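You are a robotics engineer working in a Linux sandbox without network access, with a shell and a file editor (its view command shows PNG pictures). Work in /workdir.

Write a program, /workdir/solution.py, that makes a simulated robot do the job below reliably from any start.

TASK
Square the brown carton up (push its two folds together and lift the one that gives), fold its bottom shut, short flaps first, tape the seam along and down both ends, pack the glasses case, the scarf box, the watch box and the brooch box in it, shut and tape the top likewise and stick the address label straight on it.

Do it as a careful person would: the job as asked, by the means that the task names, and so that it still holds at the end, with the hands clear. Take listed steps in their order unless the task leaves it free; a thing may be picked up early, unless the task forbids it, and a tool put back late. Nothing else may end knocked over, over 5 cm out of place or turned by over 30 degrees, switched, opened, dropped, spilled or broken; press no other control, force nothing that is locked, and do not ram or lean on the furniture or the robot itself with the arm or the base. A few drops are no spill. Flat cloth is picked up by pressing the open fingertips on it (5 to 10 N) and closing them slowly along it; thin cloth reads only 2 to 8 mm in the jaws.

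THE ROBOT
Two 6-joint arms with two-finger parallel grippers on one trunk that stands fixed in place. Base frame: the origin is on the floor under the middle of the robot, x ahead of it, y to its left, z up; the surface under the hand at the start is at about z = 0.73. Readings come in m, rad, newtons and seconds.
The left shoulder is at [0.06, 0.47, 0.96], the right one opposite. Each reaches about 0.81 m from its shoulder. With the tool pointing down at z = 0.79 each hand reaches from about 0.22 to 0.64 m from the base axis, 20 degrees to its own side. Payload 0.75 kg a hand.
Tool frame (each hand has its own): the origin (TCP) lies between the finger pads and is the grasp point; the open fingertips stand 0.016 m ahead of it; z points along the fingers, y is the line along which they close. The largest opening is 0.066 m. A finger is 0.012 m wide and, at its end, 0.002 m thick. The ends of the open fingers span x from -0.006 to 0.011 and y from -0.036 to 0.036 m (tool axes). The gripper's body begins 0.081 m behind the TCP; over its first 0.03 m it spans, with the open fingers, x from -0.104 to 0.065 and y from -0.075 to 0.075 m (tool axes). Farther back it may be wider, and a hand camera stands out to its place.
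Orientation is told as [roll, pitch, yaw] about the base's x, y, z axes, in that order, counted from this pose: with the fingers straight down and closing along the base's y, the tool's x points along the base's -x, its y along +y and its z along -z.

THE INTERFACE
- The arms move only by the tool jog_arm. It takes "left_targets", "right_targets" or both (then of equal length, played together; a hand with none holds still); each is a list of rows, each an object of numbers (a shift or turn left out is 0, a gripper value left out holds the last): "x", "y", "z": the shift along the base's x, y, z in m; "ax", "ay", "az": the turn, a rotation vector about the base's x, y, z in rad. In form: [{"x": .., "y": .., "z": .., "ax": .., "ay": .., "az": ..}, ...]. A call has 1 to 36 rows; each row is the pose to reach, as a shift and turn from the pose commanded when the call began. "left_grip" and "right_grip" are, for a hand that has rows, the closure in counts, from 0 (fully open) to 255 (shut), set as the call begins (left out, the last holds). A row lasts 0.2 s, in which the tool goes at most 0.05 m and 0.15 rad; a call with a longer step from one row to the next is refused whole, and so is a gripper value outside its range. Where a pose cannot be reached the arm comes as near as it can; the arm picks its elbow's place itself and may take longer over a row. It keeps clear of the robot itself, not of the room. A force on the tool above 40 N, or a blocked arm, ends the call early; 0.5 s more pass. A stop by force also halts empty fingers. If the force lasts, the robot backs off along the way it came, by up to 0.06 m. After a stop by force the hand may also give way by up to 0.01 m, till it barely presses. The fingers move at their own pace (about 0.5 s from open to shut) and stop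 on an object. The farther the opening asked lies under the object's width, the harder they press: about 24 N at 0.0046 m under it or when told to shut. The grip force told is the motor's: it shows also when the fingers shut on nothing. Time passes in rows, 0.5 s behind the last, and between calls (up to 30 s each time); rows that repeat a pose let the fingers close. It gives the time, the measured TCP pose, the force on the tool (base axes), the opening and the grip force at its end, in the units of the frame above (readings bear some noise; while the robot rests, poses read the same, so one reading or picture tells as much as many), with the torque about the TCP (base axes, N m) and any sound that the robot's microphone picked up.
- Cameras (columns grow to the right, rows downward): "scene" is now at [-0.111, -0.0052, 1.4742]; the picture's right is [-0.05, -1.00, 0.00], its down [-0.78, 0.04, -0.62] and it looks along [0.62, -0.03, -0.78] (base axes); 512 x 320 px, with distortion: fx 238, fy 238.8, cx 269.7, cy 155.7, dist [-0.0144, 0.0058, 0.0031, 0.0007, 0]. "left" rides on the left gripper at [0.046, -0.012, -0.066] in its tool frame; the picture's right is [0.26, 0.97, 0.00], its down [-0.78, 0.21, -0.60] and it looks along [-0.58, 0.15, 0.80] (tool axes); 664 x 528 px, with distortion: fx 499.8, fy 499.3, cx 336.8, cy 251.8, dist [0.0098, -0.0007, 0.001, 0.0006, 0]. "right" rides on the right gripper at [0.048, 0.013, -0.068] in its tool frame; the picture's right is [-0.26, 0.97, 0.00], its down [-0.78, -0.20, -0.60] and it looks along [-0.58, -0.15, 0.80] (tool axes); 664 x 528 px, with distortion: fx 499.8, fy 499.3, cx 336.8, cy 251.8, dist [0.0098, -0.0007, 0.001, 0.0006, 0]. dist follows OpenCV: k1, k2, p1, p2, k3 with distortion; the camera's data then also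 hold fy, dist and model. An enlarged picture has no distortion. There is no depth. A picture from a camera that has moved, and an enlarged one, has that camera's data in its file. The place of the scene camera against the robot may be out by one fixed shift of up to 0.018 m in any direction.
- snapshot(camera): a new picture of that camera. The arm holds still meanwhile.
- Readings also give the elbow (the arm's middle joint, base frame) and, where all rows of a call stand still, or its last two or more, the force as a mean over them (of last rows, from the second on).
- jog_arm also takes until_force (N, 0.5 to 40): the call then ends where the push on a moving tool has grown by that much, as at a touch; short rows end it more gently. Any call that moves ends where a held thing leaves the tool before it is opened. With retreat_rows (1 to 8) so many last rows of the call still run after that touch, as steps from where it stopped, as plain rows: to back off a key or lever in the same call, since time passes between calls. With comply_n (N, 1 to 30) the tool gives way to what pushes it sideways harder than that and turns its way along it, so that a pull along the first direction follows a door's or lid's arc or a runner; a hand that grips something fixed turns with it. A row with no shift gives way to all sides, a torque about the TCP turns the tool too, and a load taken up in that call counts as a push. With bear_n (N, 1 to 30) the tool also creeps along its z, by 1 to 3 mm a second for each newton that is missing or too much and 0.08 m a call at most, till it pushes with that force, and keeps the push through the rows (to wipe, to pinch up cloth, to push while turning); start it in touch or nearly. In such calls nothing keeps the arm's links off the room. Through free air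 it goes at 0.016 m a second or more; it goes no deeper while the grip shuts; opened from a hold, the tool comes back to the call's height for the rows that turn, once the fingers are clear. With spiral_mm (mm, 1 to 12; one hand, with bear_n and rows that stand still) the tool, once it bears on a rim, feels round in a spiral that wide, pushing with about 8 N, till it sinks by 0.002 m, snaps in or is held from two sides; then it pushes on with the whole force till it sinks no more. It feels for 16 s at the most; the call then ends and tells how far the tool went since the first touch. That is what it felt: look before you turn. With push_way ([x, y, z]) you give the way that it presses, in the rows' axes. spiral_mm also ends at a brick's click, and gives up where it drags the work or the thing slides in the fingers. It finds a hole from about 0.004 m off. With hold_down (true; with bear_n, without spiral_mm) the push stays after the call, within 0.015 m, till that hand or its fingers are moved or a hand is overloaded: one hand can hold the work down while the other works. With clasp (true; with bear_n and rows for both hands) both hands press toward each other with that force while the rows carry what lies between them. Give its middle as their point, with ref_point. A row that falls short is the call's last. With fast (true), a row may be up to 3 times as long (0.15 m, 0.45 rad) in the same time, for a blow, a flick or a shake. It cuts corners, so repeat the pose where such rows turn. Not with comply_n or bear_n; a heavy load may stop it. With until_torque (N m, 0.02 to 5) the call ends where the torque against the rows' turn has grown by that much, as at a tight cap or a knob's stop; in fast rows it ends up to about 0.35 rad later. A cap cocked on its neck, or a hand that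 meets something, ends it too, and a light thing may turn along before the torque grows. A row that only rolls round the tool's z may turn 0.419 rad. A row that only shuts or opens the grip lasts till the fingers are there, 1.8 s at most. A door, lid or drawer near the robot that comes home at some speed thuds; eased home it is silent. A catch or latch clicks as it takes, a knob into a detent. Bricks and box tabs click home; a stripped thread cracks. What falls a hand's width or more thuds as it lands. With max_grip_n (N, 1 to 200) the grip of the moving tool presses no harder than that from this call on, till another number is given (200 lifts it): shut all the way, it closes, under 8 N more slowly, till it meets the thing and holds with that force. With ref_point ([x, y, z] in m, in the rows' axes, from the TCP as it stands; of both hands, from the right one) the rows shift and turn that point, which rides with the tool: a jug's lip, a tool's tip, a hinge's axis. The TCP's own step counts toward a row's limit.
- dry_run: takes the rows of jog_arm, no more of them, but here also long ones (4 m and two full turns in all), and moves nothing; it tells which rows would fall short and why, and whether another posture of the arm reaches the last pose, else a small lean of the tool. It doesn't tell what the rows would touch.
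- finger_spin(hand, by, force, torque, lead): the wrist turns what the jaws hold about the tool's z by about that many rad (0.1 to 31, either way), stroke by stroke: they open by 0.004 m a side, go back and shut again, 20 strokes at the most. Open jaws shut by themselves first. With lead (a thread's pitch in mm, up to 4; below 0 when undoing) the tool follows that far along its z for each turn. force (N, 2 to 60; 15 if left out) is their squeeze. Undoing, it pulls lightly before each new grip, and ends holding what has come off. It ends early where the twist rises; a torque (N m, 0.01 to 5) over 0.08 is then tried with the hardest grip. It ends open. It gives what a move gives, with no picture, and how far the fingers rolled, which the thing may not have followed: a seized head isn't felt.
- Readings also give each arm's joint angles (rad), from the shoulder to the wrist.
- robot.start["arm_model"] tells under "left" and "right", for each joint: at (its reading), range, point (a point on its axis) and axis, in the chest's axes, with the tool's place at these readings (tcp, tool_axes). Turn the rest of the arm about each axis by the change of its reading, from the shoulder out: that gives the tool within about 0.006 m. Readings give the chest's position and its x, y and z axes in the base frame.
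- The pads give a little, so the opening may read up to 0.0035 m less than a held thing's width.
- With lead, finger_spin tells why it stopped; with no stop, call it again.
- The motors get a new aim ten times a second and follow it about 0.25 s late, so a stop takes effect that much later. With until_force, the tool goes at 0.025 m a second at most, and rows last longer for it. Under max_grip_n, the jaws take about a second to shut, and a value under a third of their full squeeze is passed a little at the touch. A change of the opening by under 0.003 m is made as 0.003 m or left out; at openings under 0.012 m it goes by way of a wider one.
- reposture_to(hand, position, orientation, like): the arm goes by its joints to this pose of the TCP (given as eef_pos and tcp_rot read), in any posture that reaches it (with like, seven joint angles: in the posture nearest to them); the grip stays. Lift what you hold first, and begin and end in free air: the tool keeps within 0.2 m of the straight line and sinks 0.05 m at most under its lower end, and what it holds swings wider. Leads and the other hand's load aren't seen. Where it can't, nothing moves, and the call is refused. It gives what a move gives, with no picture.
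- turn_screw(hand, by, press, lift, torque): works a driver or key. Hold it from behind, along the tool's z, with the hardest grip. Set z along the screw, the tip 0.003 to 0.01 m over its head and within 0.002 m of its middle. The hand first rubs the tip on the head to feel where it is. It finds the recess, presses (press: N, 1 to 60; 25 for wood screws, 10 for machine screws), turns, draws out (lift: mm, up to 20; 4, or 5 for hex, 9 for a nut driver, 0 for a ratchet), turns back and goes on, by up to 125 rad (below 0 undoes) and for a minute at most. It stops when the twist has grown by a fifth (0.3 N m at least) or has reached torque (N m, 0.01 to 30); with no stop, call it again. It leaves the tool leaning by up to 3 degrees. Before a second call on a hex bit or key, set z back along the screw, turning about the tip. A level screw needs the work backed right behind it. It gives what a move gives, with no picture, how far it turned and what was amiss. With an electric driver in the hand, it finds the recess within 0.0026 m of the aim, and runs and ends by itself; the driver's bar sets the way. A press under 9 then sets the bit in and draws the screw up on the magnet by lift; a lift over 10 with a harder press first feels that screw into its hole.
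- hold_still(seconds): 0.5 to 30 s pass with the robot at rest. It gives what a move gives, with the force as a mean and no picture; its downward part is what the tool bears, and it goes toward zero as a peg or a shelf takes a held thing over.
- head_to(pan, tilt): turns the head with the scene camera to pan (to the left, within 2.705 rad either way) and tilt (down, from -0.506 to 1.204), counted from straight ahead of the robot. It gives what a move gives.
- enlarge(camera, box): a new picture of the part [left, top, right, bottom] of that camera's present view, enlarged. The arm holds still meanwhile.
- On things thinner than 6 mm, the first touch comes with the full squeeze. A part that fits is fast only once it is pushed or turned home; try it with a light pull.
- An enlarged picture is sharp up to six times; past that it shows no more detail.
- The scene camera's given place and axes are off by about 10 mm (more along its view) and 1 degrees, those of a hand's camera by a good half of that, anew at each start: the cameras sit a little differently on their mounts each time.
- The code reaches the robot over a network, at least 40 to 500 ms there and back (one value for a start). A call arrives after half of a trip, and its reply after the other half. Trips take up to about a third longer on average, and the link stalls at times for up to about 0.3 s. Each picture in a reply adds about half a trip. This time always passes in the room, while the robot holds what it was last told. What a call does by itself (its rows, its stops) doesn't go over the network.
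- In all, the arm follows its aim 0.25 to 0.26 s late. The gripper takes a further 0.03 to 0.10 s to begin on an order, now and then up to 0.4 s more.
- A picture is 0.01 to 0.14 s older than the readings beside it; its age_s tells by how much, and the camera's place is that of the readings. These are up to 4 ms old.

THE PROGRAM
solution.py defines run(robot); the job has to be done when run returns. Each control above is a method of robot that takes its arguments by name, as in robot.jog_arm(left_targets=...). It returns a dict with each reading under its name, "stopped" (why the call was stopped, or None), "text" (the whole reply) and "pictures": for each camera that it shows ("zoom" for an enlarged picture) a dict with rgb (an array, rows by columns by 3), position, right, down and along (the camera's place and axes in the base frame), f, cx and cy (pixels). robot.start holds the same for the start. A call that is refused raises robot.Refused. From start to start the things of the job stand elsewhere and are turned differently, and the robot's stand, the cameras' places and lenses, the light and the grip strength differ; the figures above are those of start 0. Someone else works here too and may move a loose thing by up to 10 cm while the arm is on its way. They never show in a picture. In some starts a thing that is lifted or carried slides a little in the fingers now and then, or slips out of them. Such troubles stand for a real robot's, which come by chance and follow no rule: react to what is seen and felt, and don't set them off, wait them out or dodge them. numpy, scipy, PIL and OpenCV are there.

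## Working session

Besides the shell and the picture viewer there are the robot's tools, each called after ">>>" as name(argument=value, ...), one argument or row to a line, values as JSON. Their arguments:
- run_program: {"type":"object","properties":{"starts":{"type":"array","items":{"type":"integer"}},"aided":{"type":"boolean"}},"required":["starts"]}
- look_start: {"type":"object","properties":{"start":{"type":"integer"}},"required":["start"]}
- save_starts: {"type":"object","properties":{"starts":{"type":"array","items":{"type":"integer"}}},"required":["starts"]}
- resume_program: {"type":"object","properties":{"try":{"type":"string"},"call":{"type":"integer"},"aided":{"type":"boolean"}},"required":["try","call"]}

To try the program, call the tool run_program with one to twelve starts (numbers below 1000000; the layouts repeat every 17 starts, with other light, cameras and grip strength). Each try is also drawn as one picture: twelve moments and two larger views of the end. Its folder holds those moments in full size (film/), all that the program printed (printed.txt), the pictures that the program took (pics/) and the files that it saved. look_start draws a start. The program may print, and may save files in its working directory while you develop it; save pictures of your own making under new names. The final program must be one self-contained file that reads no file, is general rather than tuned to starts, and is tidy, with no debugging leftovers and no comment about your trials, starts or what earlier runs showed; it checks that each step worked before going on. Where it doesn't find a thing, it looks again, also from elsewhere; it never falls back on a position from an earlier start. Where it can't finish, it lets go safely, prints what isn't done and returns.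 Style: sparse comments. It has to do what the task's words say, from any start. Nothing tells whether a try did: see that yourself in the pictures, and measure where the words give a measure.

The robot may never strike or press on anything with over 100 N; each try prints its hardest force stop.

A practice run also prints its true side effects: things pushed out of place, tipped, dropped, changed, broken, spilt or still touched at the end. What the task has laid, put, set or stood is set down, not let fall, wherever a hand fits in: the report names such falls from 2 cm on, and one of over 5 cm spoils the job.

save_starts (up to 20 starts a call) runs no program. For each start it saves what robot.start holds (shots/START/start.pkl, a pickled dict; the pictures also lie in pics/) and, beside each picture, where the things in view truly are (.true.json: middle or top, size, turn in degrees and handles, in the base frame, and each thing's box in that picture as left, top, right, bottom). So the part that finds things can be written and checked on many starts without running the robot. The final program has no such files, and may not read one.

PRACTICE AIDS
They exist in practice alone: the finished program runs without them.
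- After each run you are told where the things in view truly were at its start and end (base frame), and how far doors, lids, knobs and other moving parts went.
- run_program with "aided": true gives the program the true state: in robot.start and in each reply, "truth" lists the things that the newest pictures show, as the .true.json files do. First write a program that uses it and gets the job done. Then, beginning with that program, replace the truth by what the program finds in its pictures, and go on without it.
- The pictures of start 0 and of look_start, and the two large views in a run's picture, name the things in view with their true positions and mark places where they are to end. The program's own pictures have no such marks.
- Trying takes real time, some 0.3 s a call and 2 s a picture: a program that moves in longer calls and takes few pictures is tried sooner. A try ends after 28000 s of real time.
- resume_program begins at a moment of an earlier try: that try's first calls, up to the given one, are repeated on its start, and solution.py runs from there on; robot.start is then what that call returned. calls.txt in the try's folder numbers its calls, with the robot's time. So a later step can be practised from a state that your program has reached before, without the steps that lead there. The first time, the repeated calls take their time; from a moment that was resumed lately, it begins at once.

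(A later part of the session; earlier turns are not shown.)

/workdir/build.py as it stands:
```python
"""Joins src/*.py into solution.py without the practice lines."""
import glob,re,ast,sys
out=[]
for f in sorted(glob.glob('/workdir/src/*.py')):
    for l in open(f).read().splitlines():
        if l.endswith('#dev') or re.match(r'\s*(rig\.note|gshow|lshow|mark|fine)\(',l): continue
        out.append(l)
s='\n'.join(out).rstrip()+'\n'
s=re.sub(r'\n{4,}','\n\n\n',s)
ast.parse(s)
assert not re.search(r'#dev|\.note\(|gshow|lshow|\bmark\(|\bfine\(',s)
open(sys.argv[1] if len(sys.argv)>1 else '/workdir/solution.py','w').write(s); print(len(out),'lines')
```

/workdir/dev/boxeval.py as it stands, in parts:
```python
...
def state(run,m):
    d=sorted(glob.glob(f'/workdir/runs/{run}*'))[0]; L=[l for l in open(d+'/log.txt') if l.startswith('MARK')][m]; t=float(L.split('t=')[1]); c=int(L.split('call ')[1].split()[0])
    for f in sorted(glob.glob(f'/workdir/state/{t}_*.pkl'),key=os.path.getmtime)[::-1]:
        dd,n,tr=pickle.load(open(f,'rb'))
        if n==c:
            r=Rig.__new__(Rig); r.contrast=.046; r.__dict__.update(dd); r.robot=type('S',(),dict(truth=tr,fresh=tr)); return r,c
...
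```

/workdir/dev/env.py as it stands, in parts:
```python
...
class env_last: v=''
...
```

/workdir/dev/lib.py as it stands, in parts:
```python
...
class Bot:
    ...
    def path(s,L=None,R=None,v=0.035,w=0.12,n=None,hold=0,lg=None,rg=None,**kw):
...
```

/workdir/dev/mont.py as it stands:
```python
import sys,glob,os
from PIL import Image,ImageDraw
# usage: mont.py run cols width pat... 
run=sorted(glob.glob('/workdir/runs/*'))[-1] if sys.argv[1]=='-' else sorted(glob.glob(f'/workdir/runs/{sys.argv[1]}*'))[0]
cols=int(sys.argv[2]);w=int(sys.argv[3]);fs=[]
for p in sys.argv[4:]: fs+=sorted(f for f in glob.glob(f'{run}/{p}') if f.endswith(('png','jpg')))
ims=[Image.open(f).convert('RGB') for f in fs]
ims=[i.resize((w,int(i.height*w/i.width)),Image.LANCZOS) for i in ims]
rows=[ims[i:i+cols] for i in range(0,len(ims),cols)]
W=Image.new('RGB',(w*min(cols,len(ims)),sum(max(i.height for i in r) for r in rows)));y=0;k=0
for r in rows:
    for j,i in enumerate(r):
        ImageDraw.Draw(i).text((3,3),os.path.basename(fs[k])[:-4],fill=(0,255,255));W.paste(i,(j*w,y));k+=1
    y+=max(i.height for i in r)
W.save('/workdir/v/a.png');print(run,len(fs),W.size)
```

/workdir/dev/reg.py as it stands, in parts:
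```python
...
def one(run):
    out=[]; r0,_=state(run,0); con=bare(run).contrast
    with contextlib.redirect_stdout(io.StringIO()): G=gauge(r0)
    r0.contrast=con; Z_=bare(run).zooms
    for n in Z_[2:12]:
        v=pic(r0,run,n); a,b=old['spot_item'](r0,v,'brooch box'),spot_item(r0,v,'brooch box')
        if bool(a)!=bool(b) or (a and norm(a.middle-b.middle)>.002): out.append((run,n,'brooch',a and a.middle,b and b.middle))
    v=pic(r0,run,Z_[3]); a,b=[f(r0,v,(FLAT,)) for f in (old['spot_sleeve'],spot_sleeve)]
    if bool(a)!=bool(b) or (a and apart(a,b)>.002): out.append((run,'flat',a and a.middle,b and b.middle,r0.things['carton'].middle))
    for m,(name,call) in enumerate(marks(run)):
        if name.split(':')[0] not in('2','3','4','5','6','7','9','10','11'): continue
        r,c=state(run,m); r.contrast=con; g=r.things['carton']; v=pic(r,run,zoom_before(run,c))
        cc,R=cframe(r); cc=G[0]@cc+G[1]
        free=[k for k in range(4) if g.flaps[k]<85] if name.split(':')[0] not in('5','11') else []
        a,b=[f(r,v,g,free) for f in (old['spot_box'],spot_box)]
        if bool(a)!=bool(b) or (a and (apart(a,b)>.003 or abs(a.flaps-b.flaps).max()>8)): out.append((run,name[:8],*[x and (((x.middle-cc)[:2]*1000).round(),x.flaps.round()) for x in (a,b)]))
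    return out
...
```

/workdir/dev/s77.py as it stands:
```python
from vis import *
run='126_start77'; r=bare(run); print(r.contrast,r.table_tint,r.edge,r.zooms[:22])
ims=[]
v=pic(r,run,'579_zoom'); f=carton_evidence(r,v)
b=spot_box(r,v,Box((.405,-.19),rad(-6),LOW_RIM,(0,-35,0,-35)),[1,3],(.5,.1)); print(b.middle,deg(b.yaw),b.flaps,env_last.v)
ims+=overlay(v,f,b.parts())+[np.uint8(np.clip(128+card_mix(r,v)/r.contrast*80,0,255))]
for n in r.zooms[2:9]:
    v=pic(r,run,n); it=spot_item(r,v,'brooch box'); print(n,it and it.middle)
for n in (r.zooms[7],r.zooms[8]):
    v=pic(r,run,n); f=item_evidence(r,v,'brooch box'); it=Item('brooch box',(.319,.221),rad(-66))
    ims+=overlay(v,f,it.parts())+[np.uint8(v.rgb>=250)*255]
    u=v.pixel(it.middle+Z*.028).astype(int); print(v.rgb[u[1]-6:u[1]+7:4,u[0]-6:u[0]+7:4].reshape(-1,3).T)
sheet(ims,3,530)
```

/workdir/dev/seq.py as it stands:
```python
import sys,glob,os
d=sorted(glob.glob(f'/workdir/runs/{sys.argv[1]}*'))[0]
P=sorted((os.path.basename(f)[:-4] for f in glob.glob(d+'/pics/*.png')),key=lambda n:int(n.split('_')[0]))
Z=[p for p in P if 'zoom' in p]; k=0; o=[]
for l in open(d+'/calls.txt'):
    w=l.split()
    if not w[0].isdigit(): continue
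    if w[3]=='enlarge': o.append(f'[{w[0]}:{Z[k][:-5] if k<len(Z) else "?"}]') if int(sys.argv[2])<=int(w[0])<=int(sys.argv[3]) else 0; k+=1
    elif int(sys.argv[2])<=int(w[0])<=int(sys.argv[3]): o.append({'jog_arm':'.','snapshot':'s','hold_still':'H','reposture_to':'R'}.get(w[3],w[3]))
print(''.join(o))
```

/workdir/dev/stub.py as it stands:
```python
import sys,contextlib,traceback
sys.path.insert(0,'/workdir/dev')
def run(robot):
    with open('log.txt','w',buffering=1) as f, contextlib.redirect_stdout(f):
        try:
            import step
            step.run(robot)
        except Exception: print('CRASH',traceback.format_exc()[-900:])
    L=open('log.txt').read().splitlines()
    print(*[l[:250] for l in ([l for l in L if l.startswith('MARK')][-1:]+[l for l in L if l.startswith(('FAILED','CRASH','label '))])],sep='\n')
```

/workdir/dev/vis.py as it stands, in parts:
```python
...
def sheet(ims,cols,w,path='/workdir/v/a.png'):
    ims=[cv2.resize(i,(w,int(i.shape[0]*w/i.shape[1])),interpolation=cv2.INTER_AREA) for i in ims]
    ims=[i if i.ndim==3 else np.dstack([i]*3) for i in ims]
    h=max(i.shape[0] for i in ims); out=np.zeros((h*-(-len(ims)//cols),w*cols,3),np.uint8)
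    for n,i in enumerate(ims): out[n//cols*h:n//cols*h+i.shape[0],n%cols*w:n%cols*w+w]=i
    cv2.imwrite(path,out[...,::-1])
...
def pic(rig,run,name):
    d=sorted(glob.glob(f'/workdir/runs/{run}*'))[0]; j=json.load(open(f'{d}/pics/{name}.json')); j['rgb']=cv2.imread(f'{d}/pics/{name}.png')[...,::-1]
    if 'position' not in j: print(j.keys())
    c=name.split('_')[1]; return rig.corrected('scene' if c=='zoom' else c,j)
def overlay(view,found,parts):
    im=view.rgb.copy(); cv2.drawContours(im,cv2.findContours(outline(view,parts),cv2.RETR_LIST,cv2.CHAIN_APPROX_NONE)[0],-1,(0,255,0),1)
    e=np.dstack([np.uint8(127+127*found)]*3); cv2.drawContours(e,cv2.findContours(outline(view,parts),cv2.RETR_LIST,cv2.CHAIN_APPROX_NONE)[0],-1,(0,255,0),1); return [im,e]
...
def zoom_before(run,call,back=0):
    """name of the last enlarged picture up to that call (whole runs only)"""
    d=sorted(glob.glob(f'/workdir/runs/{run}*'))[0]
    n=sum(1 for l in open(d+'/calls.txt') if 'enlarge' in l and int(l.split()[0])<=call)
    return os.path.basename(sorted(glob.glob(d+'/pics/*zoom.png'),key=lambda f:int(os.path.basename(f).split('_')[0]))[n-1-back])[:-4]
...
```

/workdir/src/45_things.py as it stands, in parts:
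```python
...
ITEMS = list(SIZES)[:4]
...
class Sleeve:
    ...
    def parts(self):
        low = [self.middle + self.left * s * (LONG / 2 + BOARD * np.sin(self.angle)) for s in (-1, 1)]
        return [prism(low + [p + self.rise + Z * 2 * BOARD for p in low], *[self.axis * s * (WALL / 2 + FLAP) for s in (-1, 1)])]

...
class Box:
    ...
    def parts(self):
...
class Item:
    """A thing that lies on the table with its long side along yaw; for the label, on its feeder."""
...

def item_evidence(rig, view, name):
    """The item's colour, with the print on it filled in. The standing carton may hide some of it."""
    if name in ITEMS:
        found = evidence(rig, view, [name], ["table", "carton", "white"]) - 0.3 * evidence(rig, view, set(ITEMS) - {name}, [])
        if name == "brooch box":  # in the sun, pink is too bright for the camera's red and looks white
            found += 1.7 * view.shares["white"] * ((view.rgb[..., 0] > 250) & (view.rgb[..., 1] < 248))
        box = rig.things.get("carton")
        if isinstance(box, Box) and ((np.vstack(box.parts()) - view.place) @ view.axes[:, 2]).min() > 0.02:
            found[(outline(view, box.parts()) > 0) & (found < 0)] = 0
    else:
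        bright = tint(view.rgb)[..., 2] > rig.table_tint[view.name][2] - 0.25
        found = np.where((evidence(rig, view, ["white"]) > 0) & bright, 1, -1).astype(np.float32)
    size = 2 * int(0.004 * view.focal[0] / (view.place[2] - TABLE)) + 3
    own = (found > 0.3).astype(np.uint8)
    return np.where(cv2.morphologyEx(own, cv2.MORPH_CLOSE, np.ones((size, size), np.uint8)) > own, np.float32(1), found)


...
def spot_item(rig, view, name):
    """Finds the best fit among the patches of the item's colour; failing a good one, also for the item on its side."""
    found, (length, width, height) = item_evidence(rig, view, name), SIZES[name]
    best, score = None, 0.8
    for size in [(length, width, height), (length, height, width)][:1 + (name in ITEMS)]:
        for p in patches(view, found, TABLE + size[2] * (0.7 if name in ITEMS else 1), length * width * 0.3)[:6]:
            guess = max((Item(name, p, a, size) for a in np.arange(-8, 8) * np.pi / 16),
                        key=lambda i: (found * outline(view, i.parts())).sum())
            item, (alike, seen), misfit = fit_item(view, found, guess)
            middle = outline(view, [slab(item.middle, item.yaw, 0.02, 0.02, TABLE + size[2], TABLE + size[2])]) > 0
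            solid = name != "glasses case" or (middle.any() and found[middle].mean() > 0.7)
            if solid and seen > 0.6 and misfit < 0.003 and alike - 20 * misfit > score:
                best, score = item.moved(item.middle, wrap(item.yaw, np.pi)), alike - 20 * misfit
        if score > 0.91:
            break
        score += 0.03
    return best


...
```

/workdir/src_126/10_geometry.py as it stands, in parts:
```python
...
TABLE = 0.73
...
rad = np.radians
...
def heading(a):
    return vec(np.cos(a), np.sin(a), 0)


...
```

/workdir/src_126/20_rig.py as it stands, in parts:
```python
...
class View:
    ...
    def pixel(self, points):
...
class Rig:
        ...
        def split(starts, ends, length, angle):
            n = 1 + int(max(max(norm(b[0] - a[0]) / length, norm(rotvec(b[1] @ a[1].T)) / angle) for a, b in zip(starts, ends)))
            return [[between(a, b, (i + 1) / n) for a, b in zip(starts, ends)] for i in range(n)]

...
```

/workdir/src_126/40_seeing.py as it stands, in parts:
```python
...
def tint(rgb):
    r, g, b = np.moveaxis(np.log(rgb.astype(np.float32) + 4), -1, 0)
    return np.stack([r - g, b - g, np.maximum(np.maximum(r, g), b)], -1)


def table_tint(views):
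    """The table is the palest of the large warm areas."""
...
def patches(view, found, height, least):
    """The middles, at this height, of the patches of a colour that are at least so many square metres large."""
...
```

>>> run_program(
  starts=[75,77],
  aided=true,
)

```text
start 75: the program ran to its end; ended at 1361 s after 845 calls; force stops 0; side effects: none; picture: runs/127_start75/film.png
truly, at the start (base frame, m): glasses case middle [0.357, 0.092, 0.748], turned -89.0 degrees; brown carton inside top [0.258, -0.192, 0.818], turned -76.0 degrees; scarf box middle [0.433, 0.111, 0.745], turned -85.0 degrees; watch box middle [0.274, 0.158, 0.75], turned 4.0 degrees; brooch box middle [0.34, 0.301, 0.744], turned -82.0 degrees; address label middle [0.531, 0.078, 0.805], turned -76.0 degrees; brown carton left top flap middle [0.38, -0.126, 0.739], turned to 0.0 degrees (shut 90.0, open 0.0); brown carton front top flap middle [0.392, -0.159, 0.732], turned to 0.0 degrees (shut 90.0, open 0.0); brown carton left wall middle [0.293, -0.148, 0.739], turned to 2.0 degrees (shut 90.0, open 0.0); brown carton back top flap middle [0.433, -0.324, 0.742], turned to 0.0 degrees (shut 90.0, open 0.0); brown carton left bottom flap middle [0.205, -0.169, 0.739], turned to 0.0 degrees (shut 90.0, open 0.0); brown carton back wall middle [0.342, -0.347, 0.742], turned to 178.0 degrees (shut 90.0, open 0.0); brown carton back bottom flap middle [0.251, -0.369, 0.742], turned to 0.0 degrees (shut 90.0, open 0.0); label feeder middle [0.556, 0.084, 0.767], turned -76.0 degrees; phone bridge middle [0.467, 0.295, 0.747], turned -90.0 degrees; leaflet middle [0.711, -0.334, 0.863], turned -92.0 degrees
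truly, at the end (base frame, m): brown carton middle [0.386, -0.232, 0.782], turned 151.0 degrees; brown carton inside top [0.428, -0.157, 0.738], turned 151.0 degrees; scarf box middle [0.372, -0.173, 0.752], turned -28.0 degrees; address label middle [0.446, -0.121, 0.835], turned -120.0 degrees; battery pack middle [0.292, 0.49, 0.753], turned -86.0 degrees; side rail middle [0.467, 0.512, 0.747], turned -90.0 degrees; side rail middle [0.467, 0.462, 0.747], turned -90.0 degrees; light bar middle [0.467, 0.411, 0.752], turned 0.0 degrees; purple turntable middle [0.282, 0.655, 0.739], turned -90.0 degrees; red tape gun middle [0.423, -0.525, 0.759], turned 16.0 degrees; bar rest middle [0.467, 0.4, 0.736], turned -90.0 degrees; light bar middle [0.467, 0.359, 0.752], turned 0.0 degrees; orange t-shirt middle [0.49, -0.809, 0.76], its own corners (two of the hem, then the upper outer ends) [[0.503, -0.843, 0.737], [0.507, -0.816, 0.731], [0.575, -0.751, 0.731], [0.389, -0.837, 0.731]], the middle of its top edge [0.472, -0.765, 0.732], 21% lying open; phone bridge middle [0.467, 0.295, 0.747], turned -90.0 degrees
truly, parts that move: brown carton left top flap turns from 90 (shut) to 0 (open) degrees: 0 at the start, 0 to 126.1 on the way, 90 at the end; brown carton front top flap turns from 90 (shut) to 0 (open) degrees: 0 at the start, -82.2 to 90.3 on the way, 90.1 at the end; brown carton left wall turns from 90 (shut) to 0 (open) degrees: 2 at the start, 2 to 135 on the way, 88.4 at the end; brown carton back top flap turns from 90 (shut) to 0 (open) degrees: 0 at the start, -83.5 to 90.3 on the way, 90.2 at the end; brown carton left bottom flap turns from 90 (shut) to 0 (open) degrees: 0 at the start, 0 to 145.3 on the way, 89.7 at the end; brown carton back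 wall turns from 90 (shut) to 0 (open) degrees: 178 at the start, 45 to 178 on the way, 91.6 at the end; brown carton back bottom flap turns from 90 (shut) to 0 (open) degrees: 0 at the start, -1.4 to 90.3 on the way, 90 at the end; brown carton front bottom flap turns from 90 (shut) to 0 (open) degrees: 0 at the start, -1.5 to 90.3 on the way, 90 at the end
MARK 12:stick_the_label_on cpu 4 call 845 t=1360.9
label 0.98468685 [-2.573  0.064  0.   ] -0.34686034312703506

start 77: the program ran to its end; ended at 1202 s after 666 calls; force stops 0; side effects: none; picture: runs/127_start77/film.png
truly, at the start (base frame, m): brown carton middle [0.421, -0.106, 0.732], turned -63.0 degrees; glasses case middle [0.422, 0.194, 0.748], turned -94.0 degrees; brown carton inside top [0.381, -0.126, 0.818], turned -63.0 degrees; scarf box middle [0.526, 0.178, 0.745], turned 94.0 degrees; watch box middle [0.317, 0.079, 0.75], turned 25.0 degrees; brooch box middle [0.319, 0.221, 0.744], turned -66.0 degrees; address label middle [0.616, 0.109, 0.805], turned -83.0 degrees; brown carton left bottom flap middle [0.325, -0.115, 0.739], turned to 0.0 degrees (shut 90.0, open 0.0); brown carton front bottom flap middle [0.338, -0.148, 0.732], turned to 0.0 degrees (shut 90.0, open 0.0); brown carton left wall middle [0.405, -0.074, 0.739], turned to 2.0 degrees (shut 90.0, open 0.0); brown carton left top flap middle [0.486, -0.034, 0.739], turned to 0.0 degrees (shut 90.0, open 0.0); phone bridge middle [0.517, 0.345, 0.747], turned -90.0 degrees; brown carton front top flap middle [0.505, -0.063, 0.732], turned to 0.0 degrees (shut 90.0, open 0.0); label feeder middle [0.642, 0.112, 0.767], turned -83.0 degrees; brown carton back bottom flap middle [0.414, -0.3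, 0.742], turned to 0.0 degrees (shut 90.0, open 0.0); light bar middle [0.517, 0.409, 0.752], turned 0.0 degrees
truly, at the end (base frame, m): brown carton middle [0.419, -0.292, 0.782], turned 177.0 degrees; glasses case middle [0.382, -0.169, 0.756], turned -2.0 degrees; brown carton inside top [0.423, -0.205, 0.738], turned 177.0 degrees; scarf box middle [0.32, 0.103, 0.745], turned -135.0 degrees; watch box middle [0.492, -0.256, 0.757], turned 6.0 degrees; brooch box middle [0.5, -0.17, 0.752], turned -91.0 degrees; address label middle [0.616, 0.109, 0.805], turned -83.0 degrees; battery pack middle [0.342, 0.54, 0.753], turned -86.0 degrees; side rail middle [0.517, 0.512, 0.747], turned -90.0 degrees; light bar middle [0.517, 0.461, 0.752], turned 0.0 degrees; side rail middle [0.517, 0.562, 0.747], turned -90.0 degrees; light bar middle [0.517, 0.409, 0.752], turned 0.0 degrees; bar rest middle [0.517, 0.45, 0.736], turned -90.0 degrees; purple turntable middle [0.332, 0.705, 0.739], turned -90.0 degrees; orange t-shirt middle [0.54, -0.759, 0.76], its own corners (two of the hem, then the upper outer ends) [[0.553, -0.793, 0.737], [0.557, -0.766, 0.731], [0.625, -0.701, 0.731], [0.439, -0.787, 0.731]], the middle of its top edge [0.522, -0.715, 0.732], 21% lying open; phone bridge middle [0.517, 0.345, 0.747], turned -90.0 degrees
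truly, parts that move: brown carton left bottom flap turns from 90 (shut) to 0 (open) degrees: 0 at the start, 0 to 147.7 on the way, 89.9 at the end; brown carton front bottom flap turns from 90 (shut) to 0 (open) degrees: 0 at the start, -4.9 to 90.3 on the way, 89.7 at the end; brown carton left wall turns from 90 (shut) to 0 (open) degrees: 2 at the start, 2 to 135 on the way, 88.8 at the end; brown carton left top flap turns from 90 (shut) to 0 (open) degrees: 0 at the start, 0 to 0 on the way, 0 at the end; brown carton front top flap turns from 90 (shut) to 0 (open) degrees: 0 at the start, -84.4 to 3.4 on the way, -48.9 at the end; brown carton back bottom flap turns from 90 (shut) to 0 (open) degrees: 0 at the start, -6.1 to 90.3 on the way, 90.2 at the end; brown carton back wall turns from 90 (shut) to 0 (open) degrees: 178 at the start, 45 to 178 on the way, 91.2 at the end; brown carton back top flap turns from 90 (shut) to 0 (open) degrees: 0 at the start, -82.1 to 2.6 on the way, -47.7 at the end
MARK 7:spread_the_top's_long_flaps cpu 1 call 460 t=818.2
FAILED pack the four things
```

```bash
cd /workdir; cp dev/solution_126.py solution.py; for k in 75 77; do echo == $k; grep -E ">>|^     F|Trouble|again|Packing|Carrying|miss|MARK|^drag|^relay|^pack|^slide|FAILED|^\['" runs/127_start$k/log.txt | grep -v -E "heard|touch" | cut -c1-150; done
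```

```text
== 75
MARK 0:find_the_things cpu 10 call 47 t=84.3
MARK 1:square_the_carton_up cpu 15 call 99 t=192.4
MARK 2:stand_it_on_its_top cpu 1 call 115 t=216.1
MARK 3:fold_the_bottom's_short_flaps cpu 1 call 130 t=246.6
MARK 4:turn_it_for_taping cpu 1 call 142 t=268.4
MARK gun call 177 t=324.4
MARK off call 266 t=423.2
MARK gun call 316 t=518.2
MARK off call 348 t=560.2
MARK 5:shut_and_tape_the_bottom cpu 22 call 379 t=614.9
MARK 6:turn_it_upright cpu 2 call 396 t=643.5
MARK 7:spread_the_top's_long_flaps cpu 1 call 407 t=673.8
relay watch box left [180.   0.] [0.281 0.06  0.73 ] 0.0
pack watch box [180.  10.]
relay glasses case left [0. 0.] [0.301 0.06  0.73 ] 0.0
pack glasses case [0. 0.]
relay brooch box left [0. 0.] [0.301 0.06  0.73 ] 180.0
pack brooch box [90.  0.]
drag scarf box left [-2.898 -0.776]
dragged [541] l p=[0.412 0.105 0.775] e=[7 1 6] er=[-0 -0 1] F=[ 6 -5 2] w=0.0558
relay scarf box left [180. -30.] [0.301 0.06  0.73 ] 180.0
pack scarf box [0. 0.]
MARK 8:pack_the_four_things cpu 8 call 588 t=992.7
MARK 9:turn_it_for_taping cpu 1 call 600 t=1009.2
MARK 10:fold_the_top's_short_flaps cpu 1 call 615 t=1040.0
MARK gun call 668 t=1121.7
MARK off call 772 t=1234.8
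MARK 11:shut_and_tape_the_top cpu 18 call 804 t=1290.2
MARK 12:stick_the_label_on cpu 4 call 845 t=1360.9
== 77
MARK 0:find_the_things cpu 12 call 47 t=93.9
MARK 1:square_the_carton_up cpu 14 call 95 t=201.0
MARK 2:stand_it_on_its_top cpu 2 call 111 t=228.8
MARK 3:fold_the_bottom's_short_flaps cpu 2 call 138 t=276.3
MARK 4:turn_it_for_taping cpu 1 call 150 t=299.5
MARK gun call 184 t=360.5
MARK off call 293 t=493.6
MARK gun call 339 t=576.4
MARK gun call 389 t=673.1
MARK 5:shut_and_tape_the_bottom cpu 23 call 430 t=751.6
MARK 6:turn_it_upright cpu 2 call 447 t=783.7
MARK 7:spread_the_top's_long_flaps cpu 1 call 460 t=818.2
relay watch box left [0. 0.] [0.291 0.08  0.73 ] 135.0
pack watch box [180.  20.]
relay brooch box left [90.  0.] [0.311 0.08  0.73 ] 45.0
pack brooch box [180.  20.]
relay glasses case left [0. 0.] [0.311 0.1   0.73 ] 45.0
pack glasses case [ 0. 10.]
relay scarf box left [180. -15.] [0.311 0.1   0.73 ] 45.0
   [608] miss scarf box #1 [1.    0.371]
   [609] miss scarf box #2 [1.    0.371]
   [610] miss scarf box #3 [1.    0.371]
   [611] miss scarf box #4 [1.    0.371]
   [614] miss scarf box #5 [1.    0.371]
   [617] miss scarf box #6 [1.    0.371]
Trouble: the scarf box is not seen as it should be
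['pack:248', 'items_left:216', 'find_item:349', '_s:115', 'search:320']
   [628] miss scarf box #1 [1.    0.371]
   [629] miss scarf box #2 [1.    0.371]
   [630] miss scarf box #3 [1.    0.371]
   [631] miss scarf box #4 [1.    0.371]
   [634] miss scarf box #5 [1.    0.371]
   [637] miss scarf box #6 [1.    0.371]
Trouble: the scarf box is not seen as it should be
['pack:248', 'items_left:216', 'find_item:349', '_s:115', 'search:320']
   [648] miss scarf box #1 [1.    0.371]
   [649] miss scarf box #2 [1.    0.371]
   [650] miss scarf box #3 [1.    0.371]
   [651] miss scarf box #4 [1.    0.371]
   [654] miss scarf box #5 [1.    0.371]
   [657] miss scarf box #6 [1.    0.371]
Trouble: the scarf box is not seen as it should be
['pack:248', 'items_left:216', 'find_item:349', '_s:115', 'search:320']
FAILED pack the four things
```

```bash
cd /workdir/dev; cat > s77b.py <<'E'
from vis import *
from boxeval import state
run='127_start77'; r,_=state(run,-1); ims=[]
it=Item('scarf box',(.311,.1),rad(45))
d=f'/workdir/runs/{run}'
hand=sorted(glob.glob(d+'/pics/*t.png'),key=lambda f:int(os.path.basename(f).split('_')[0]))[-2:]
for n in [zoom_before(run,608)]+[os.path.basename(h)[:-4] for h in hand]:
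    v=pic(r,run,n); f=item_evidence(r,v,'scarf box'); ims+=overlay(v,f,it.parts())
    u=v.pixel(it.middle+Z*.03+heading(it.yaw)*.045).astype(int); a=v.rgb[u[1]-3:u[1]+4,u[0]-3:u[0]+4].reshape(-1,3)
    if len(a): print(n,np.median(a,0),(tint(np.median(a,0))-r.table_tint[v.name]).round(2),r.table_tint[v.name])
sheet(ims,4,400)
E
python s77b.py; cd ..; python dev/seq.py 126_start75 44 130; python dev/seq.py 126_start75 380 520
```

```text
661_zoom [255. 251. 140.] [-0.21 -0.3   0.08] [ 0.223 -0.273  5.476]
707_left [255. 255. 178.] [-0.12 -0.14  0.2 ] [ 0.117 -0.214  5.357]
711_right [255. 255. 184.] [-0.12 -0.12  0.08] [ 0.124 -0.199  5.472]
[44:055][45:056][46:057].[48:060]...[52:065].[54:068].......RR.....[69:086][70:087].[72:090]...[76:094].[78:097].....[84:104].[86:106]............H.[101:125][102:126]..[105:130].......[113:139].[115:141]......H.[124:152]..[127:155]...
....[384:430].s.........[396:443]......[403:450]...s..............[422:471]..s......[432:481]......[439:488]....s.....[450:500].s................[469:520]..s.........[482:533]......[489:541]..s.....[498:550].s..............[515:568]..s..
```

View /workdir/v/a.png

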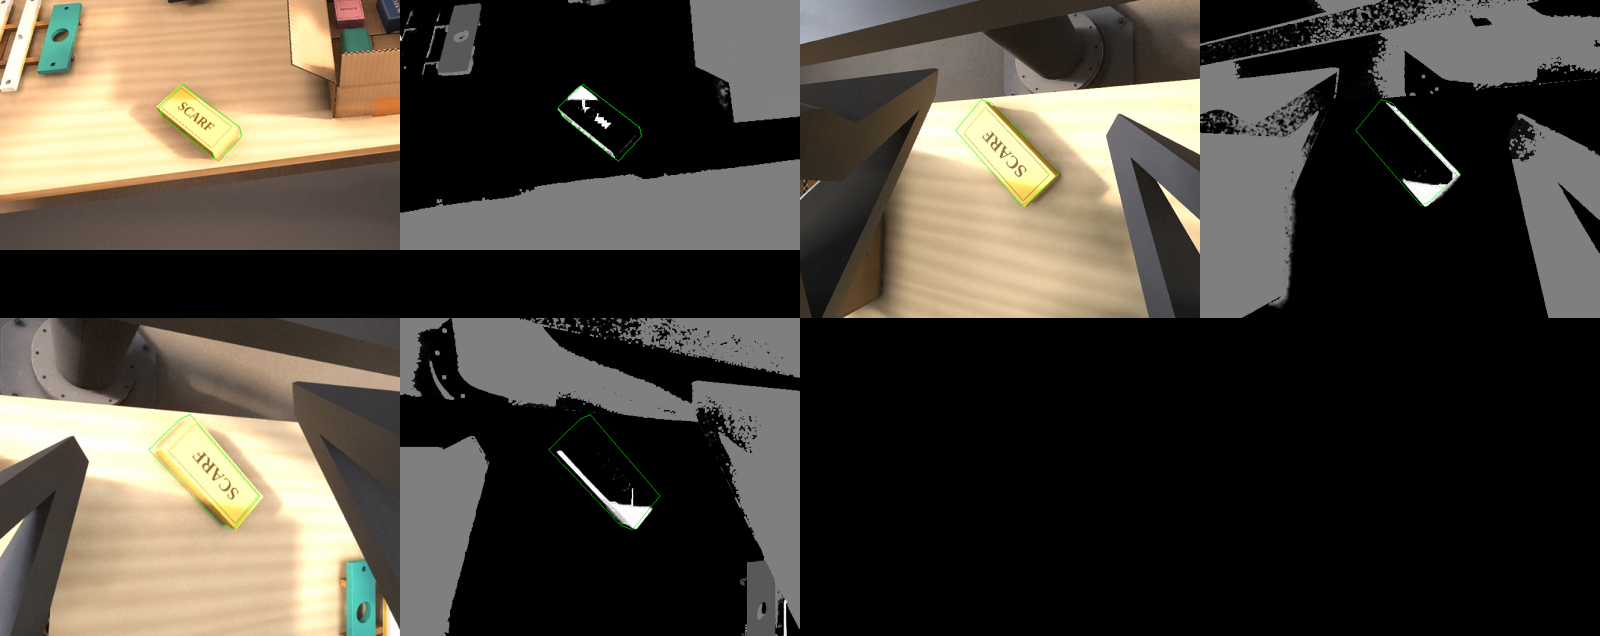

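```bash
cd /workdir; python - <<'E'
def sub(f,a,b):
    s=open(f).read(); assert s.count(a)==1,(f,a,s.count(a)); open(f,'w').write(s.replace(a,b))
f='src/45_things.py'
sub(f,'''        if name == "brooch box":  # in the sun, pink is too bright for the camera's red and looks white
            found += 1.7 * view.shares["white"] * ((view.rgb[..., 0] > 250) & (view.rgb[..., 1] < 248))
''','''        found[bleached(rig, view, name)] = 0.7
''')
sub(f,'''def item_evidence(rig, view, name):
''','''def bleached(rig, view, name):
    """Where the sun is too bright for the camera, pink turns white and yellow turns pale."""
    rgb = cv2.GaussianBlur(view.rgb, (0, 0), 0.7)
    if name == "brooch box":
        return (rgb[..., 0] > 250) & (rgb[..., 1] < 248) & (view.shares["white"] > 0.6)
    return (name == "scarf box") & (rgb[..., 1] > 238) & (tint(rgb)[..., 1] < rig.table_tint[view.name][1] - 0.07)


def item_evidence(rig, view, name):
''')
E
cd dev; cat >> s77b.py <<'E'
for n in [zoom_before(run,608)]+[os.path.basename(h)[:-4] for h in hand]:
    i=spot_item(r,pic(r,run,n),'scarf box'); print(i and (i.middle,deg(i.yaw),i.size),env_last.v)
E
python s77b.py | tail -3; python s77.py | sed -n 3,9p | cut -c1-60 | tr '\n' ' '
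sed -i "s/        v=pic(r0,run,n); a,b=old\['spot_item'\](r0,v,'brooch box'),spot_item(r0,v,'brooch box')/      for nm in ('brooch box','scarf box'):\n        v=pic(r0,run,n); a,b=old['spot_item'](r0,v,nm),spot_item(r0,v,nm)/; s/out.append((run,n,'brooch'/out.append((run,n,nm/" reg.py; python reg.py; cd ..; python dev/seq.py 126_start75 520 600;  ls runs/126_start75/pics | grep -E '^(5[0-9][0-9]|6[0-3][0-9])_(left|right).png' | tr '\n' ' '; sed -n 48,64p runs/126_start75/calls.txt | tr '\n' ';'
```

```text
(array([0.314, 0.104, 0.73 ]), np.float64(45.33991333819183), (0.125, 0.052, 0.03)) [0.983 0.784]
None [0.724 0.843]
(array([0.311, 0.104, 0.73 ]), np.float64(45.688096163554135), (0.125, 0.052, 0.03)) [0.92 0.82]
048_zoom [0.291 0.244 0.73 ] 050_zoom None 051_zoom [0.289 0.244 0.73 ] 052_zoom [0.289 0.244 0.73 ] 053_zoom [0.289 0.244 0.73 ] 054_zoom [0.289 0.244 0.73 ] 055_zoom [0.29  0.245 0.73 ] 113_start42 2:stand_ (array([-11.,   2.]), array([11.,  9.,  1., -3.])) (array([-13.,   0.]), array([ 3.,  3.,  2., -2.]))
113_start46 2:stand_ (array([-11.,  -2.]), array([ 1.,  6.,  5., -0.])) (array([-11.,  -3.]), array([ -0., -20.,   6.,  -0.]))
119_start55 051_zoom brooch box None [ 0.79  -0.036  0.73 ]
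.......[527:580]........[536:589].[538:592].........[548:602].[550:604].....H.[558:612].[560:614]............[573:628].........[583:638].....[589:644][590:645].[592:647].......[600:656]
502_left.png 523_right.png 544_left.png 552_left.png 571_right.png 48 88.9 s enlarge;49 90.3 s jog_arm;50 94.3 s jog_arm;51 96.5 s jog_arm;52 96.7 s enlarge;53 104.2 s jog_arm;54 104.3 s enlarge;55 105.9 s jog_arm;56 106.7 s jog_arm;57 107.7 s jog_arm;58 108.8 s jog_arm;59 109.8 s jog_arm;60 111.0 s jog_arm;61 112.2 s jog_arm;62 113.1 s reposture_to;63 114.0 s reposture_to;64 115.4 s jog_arm;
```

```bash
cd /workdir; python - <<'E'
def sub(f,a,b):
    s=open(f).read(); assert s.count(a)==1,(f,a,s.count(a)); open(f,'w').write(s.replace(a,b))
sub('src/45_things.py','''        for p in patches(view, found, TABLE + size[2] * (0.7 if name in ITEMS else 1), length * width * 0.3)[:6]:
''','''        spots = patches(view, found, TABLE + size[2] * (0.7 if name in ITEMS else 1), length * width * 0.3)
        for p in [p for p in spots if p[0] < 0.69 or name not in ITEMS][:6]:
''')
E
python dev/seq.py 126_start75 290 392; grep -n reposture runs/126_start75/calls.txt | awk '{printf "%s ", $1}'
```

```text
s[291:332][292:333]...s...[300:342][301:343].s...s..s.s.s.......[322:365][323:366][324:367]...[328:371].[330:373]...........[342:386].[344:388].....H..[353:398][354:399].s....RR.....[368:414].s.............[384:430].s......
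2:2 3:3 62:62 63:63 361:361 362:362 
```

```bash
cd /workdir; ls runs/126_start75/pics | grep -E '^(39[0-9]|4[01][0-9])_.*png' | tr '\n' ' '; sed -n 353,362p runs/126_start75/calls.txt | tr '\n' ';'; python dev/mont.py 126_start75 3 530 'pics/065_zoom*g' 'pics/068_zoom*g' 'pics/086_zoom*g' 'pics/399_zoom*g' 'pics/40?_left*g' 'pics/414_zoom*g'
```

```text
398_zoom.png 399_zoom.png 401_left.png 414_zoom.png 416_left.png 353 657.2 s enlarge;354 657.8 s enlarge;355 661.5 s jog_arm;356 661.6 s snapshot;357 662.9 s jog_arm;358 663.9 s jog_arm;359 665.0 s jog_arm;360 666.5 s jog_arm;361 667.3 s reposture_to;362 668.1 s reposture_to;/workdir/runs/126_start75 6 (1590, 752)
```

View /workdir/v/a.png

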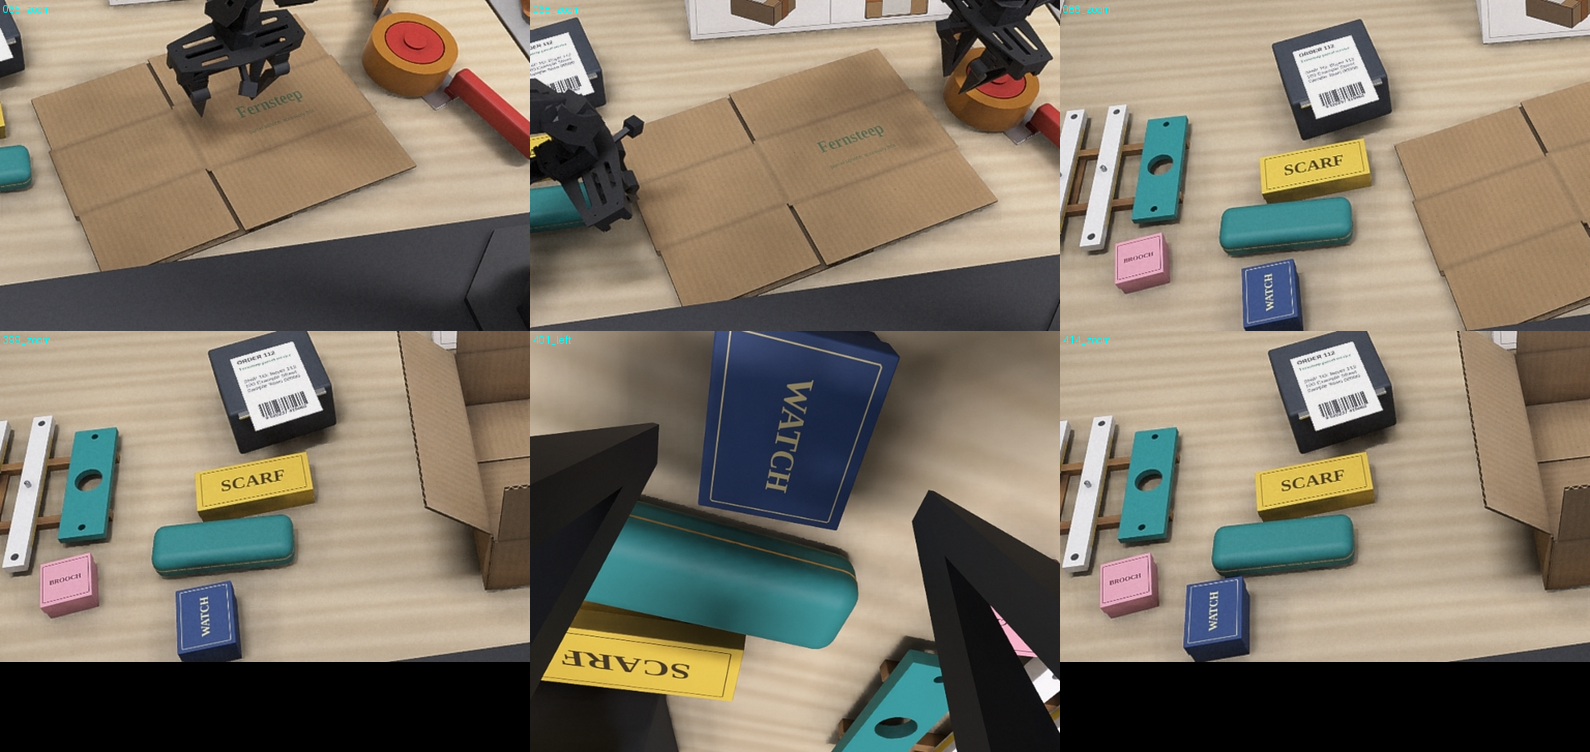

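```bash
cd /workdir; cp dev/stub.py solution.py
```

```text
(no output)
```

>>> resume_program(
  try="127_start77",
  call=460,
  aided=true,
)

```text
start 77: the program ran to its end; ended at 1593 s after 431 calls; force stops 0; side effects: none; picture: runs/128_start77/film.png
truly, at the start (base frame, m): brown carton middle [0.421, -0.106, 0.732], turned -63.0 degrees; glasses case middle [0.422, 0.194, 0.748], turned -94.0 degrees; brown carton inside top [0.381, -0.126, 0.818], turned -63.0 degrees; scarf box middle [0.526, 0.178, 0.745], turned 94.0 degrees; watch box middle [0.317, 0.079, 0.75], turned 25.0 degrees; brooch box middle [0.319, 0.221, 0.744], turned -66.0 degrees; address label middle [0.616, 0.109, 0.805], turned -83.0 degrees; brown carton left bottom flap middle [0.325, -0.115, 0.739], turned to 0.0 degrees (shut 90.0, open 0.0); brown carton front bottom flap middle [0.338, -0.148, 0.732], turned to 0.0 degrees (shut 90.0, open 0.0); brown carton left wall middle [0.405, -0.074, 0.739], turned to 2.0 degrees (shut 90.0, open 0.0); brown carton left top flap middle [0.486, -0.034, 0.739], turned to 0.0 degrees (shut 90.0, open 0.0); phone bridge middle [0.517, 0.345, 0.747], turned -90.0 degrees; brown carton front top flap middle [0.505, -0.063, 0.732], turned to 0.0 degrees (shut 90.0, open 0.0); label feeder middle [0.642, 0.112, 0.767], turned -83.0 degrees; brown carton back bottom flap middle [0.414, -0.3, 0.742], turned to 0.0 degrees (shut 90.0, open 0.0); light bar middle [0.517, 0.409, 0.752], turned 0.0 degrees
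truly, at the end (base frame, m): brown carton middle [0.412, -0.214, 0.782], turned 154.0 degrees; brown carton inside top [0.451, -0.136, 0.738], turned 154.0 degrees; scarf box middle [0.399, -0.153, 0.752], turned -26.0 degrees; address label middle [0.47, -0.097, 0.835], turned -113.0 degrees; battery pack middle [0.342, 0.54, 0.753], turned -86.0 degrees; side rail middle [0.517, 0.512, 0.747], turned -90.0 degrees; light bar middle [0.517, 0.461, 0.752], turned 0.0 degrees; side rail middle [0.517, 0.562, 0.747], turned -90.0 degrees; light bar middle [0.517, 0.409, 0.752], turned 0.0 degrees; bar rest middle [0.517, 0.45, 0.736], turned -90.0 degrees; purple turntable middle [0.332, 0.705, 0.739], turned -90.0 degrees; orange t-shirt middle [0.54, -0.759, 0.76], its own corners (two of the hem, then the upper outer ends) [[0.553, -0.793, 0.737], [0.557, -0.766, 0.731], [0.625, -0.701, 0.731], [0.439, -0.787, 0.731]], the middle of its top edge [0.522, -0.715, 0.732], 21% lying open; phone bridge middle [0.517, 0.345, 0.747], turned -90.0 degrees; red tape gun middle [0.515, -0.472, 0.759], turned 17.0 degrees
truly, parts that move: brown carton left bottom flap turns from 90 (shut) to 0 (open) degrees: 0 at the start, 0 to 147.7 on the way, 89.7 at the end; brown carton front bottom flap turns from 90 (shut) to 0 (open) degrees: 0 at the start, -4.9 to 90.3 on the way, 90 at the end; brown carton left wall turns from 90 (shut) to 0 (open) degrees: 2 at the start, 2 to 135 on the way, 88.8 at the end; brown carton left top flap turns from 90 (shut) to 0 (open) degrees: 0 at the start, 0 to 126.2 on the way, 90 at the end; brown carton front top flap turns from 90 (shut) to 0 (open) degrees: 0 at the start, -84.4 to 90.3 on the way, 90 at the end; brown carton back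 bottom flap turns from 90 (shut) to 0 (open) degrees: 0 at the start, -6.1 to 90.3 on the way, 90 at the end; brown carton back wall turns from 90 (shut) to 0 (open) degrees: 178 at the start, 45 to 178 on the way, 91.2 at the end; brown carton back top flap turns from 90 (shut) to 0 (open) degrees: 0 at the start, -82.1 to 90.3 on the way, 90.2 at the end
MARK 12:stick_the_label_on cpu 5 call 891 t=1592.5
label 0.9945096 [1.364 4.426 0.   ] 3.5314786657542667
```

```bash
cd /workdir; cp dev/solution_126.py solution.py; grep -E ">>|^     F|Trouble|again|Packing|Carrying|miss|MARK|^drag|^relay|^pack|^slide|FAILED|^\['|hover" runs/128_start77/log.txt | grep -v -E "heard|touch" | cut -c1-120 | head -50
```

```text
relay watch box left [0. 0.] [0.291 0.08  0.73 ] 135.0
   hover [0.6 1.2] 1.3 [1.   0.59]
pack watch box [180.  20.]
   hover [-0.3 -0.4] -0.9 [1.   0.93]
relay brooch box left [90.  0.] [0.311 0.08  0.73 ] 45.0
   hover [-1.7  0.9] 0.1 [0.99 0.75]
pack brooch box [180.  20.]
   hover [-2.4  1.7] -1.4 [1.  0.9]
relay glasses case left [0. 0.] [0.311 0.1   0.73 ] 45.0
   hover [-16.8 -22.9] 0.6 [0.85 0.37]
   hover [ 1.2 -0.2] 1.4 [1.   0.42]
pack glasses case [ 0. 10.]
   hover [-2.6  1.9] -0.4 [1.   0.43]
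relay scarf box left [180. -15.] [0.311 0.1   0.73 ] 45.0
   hover [-1.  -0.9] 0.2 [1.   0.37]
relay scarf box left [180. -15.] [0.311 0.1   0.73 ] 45.0
   hover [-0.8 -0.8] 0.0 [1.   0.37]
pack scarf box [ 0. 20.]
   hover [-2.6  2.6] -0.5 [0.96 0.4 ]
MARK 8:pack_the_four_things cpu 11 call 641 t=1177.2
MARK 9:turn_it_for_taping cpu 1 call 653 t=1197.5
MARK 10:fold_the_top's_short_flaps cpu 1 call 667 t=1236.1
MARK gun call 716 t=1321.7
   r 6.0/4.0   give -5.0   r 5.8/4.0   give -0.9   [754] miss carton #1 [0.823 0.504]
MARK off call 809 t=1437.5
MARK 11:shut_and_tape_the_top cpu 17 call 845 t=1501.5
   [850] miss address label #1 [0.799 1.   ]
   [851] miss address label #2 [0.774 0.999]
MARK 12:stick_the_label_on cpu 5 call 891 t=1592.5
```

```bash
cd /workdir && cmp solution.py dev/solution_126.py && echo same_as_126; diff -r src src_126 | head -80; ls tries | tail -5
```

```text
same_as_126
diff -r src/45_things.py src_126/45_things.py
153d152
<     found[(rgb[..., 0] > 250) & (found < 0)] *= 0.15
231,238d229
< def bleached(rig, view, name):
<     """Where the sun is too bright for the camera, pink turns white and yellow turns pale."""
<     rgb = cv2.GaussianBlur(view.rgb, (0, 0), 0.7)
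<     if name == "brooch box":
<         return (rgb[..., 0] > 250) & (rgb[..., 1] < 248) & (view.shares["white"] > 0.6)
<     return (name == "scarf box") & (rgb[..., 1] > 238) & (tint(rgb)[..., 1] < rig.table_tint[view.name][1] - 0.07)
< 
< 
243d233
<         found[bleached(rig, view, name)] = 0.7
269,270c259
<         spots = patches(view, found, TABLE + size[2] * (0.7 if name in ITEMS else 1), length * width * 0.3)
<         for p in [p for p in spots if p[0] < 0.69 or name not in ITEMS][:6]:
---
>         for p in patches(view, found, TABLE + size[2] * (0.7 if name in ITEMS else 1), length * width * 0.3)[:6]:ls: cannot access 'tries': No such file or directory
```

```bash
cd /workdir && ls && python build.py && cp solution.py dev/solution_129.py && rm -rf src_129 && cp -r src src_129 && wc -l solution.py && python -m pyflakes solution.py 2>&1 | head; python -c "import ast;ast.parse(open('solution.py').read())"; grep -n "#" solution.py | head -60
```

```text
build.py
data
dev
pics
runs
shots
solution.py
src
src_091
src_115
src_123
src_126
start0
state
v
2438 lines
2438 solution.py
python3.13: No module named pyflakes
99:# Arm kinematics
160:# Clearance: the arm is a set of balls, the room a set of upright boxes
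218:# Cameras
256:# Motion
550:# Calibration: joint offsets and camera mounts from what all three cameras see of the table
683:# Seeing: a thing is a set of convex parts, and it is where their outline covers most of its colour
685:# log(red / green) and log(blue / green), counted from those of the table
819:# The things of the job
826:FLAT, SQUARE = rad(2), rad(93)  # overbent walls come to rest a little past upright
930:# The tape gun's axes: u from handle to roller, v toward the roll, w along the roller; its origin is in the roller.
1230:# Handling the carton
1233:MOST_LAG = 0.072  # an arm much farther behind its command counts as blocked
1670:# Taping
2035:# Packing
2284:# Labelling
2356:# The job. Each step begins by looking, so that it can be done again after a hitch.
```

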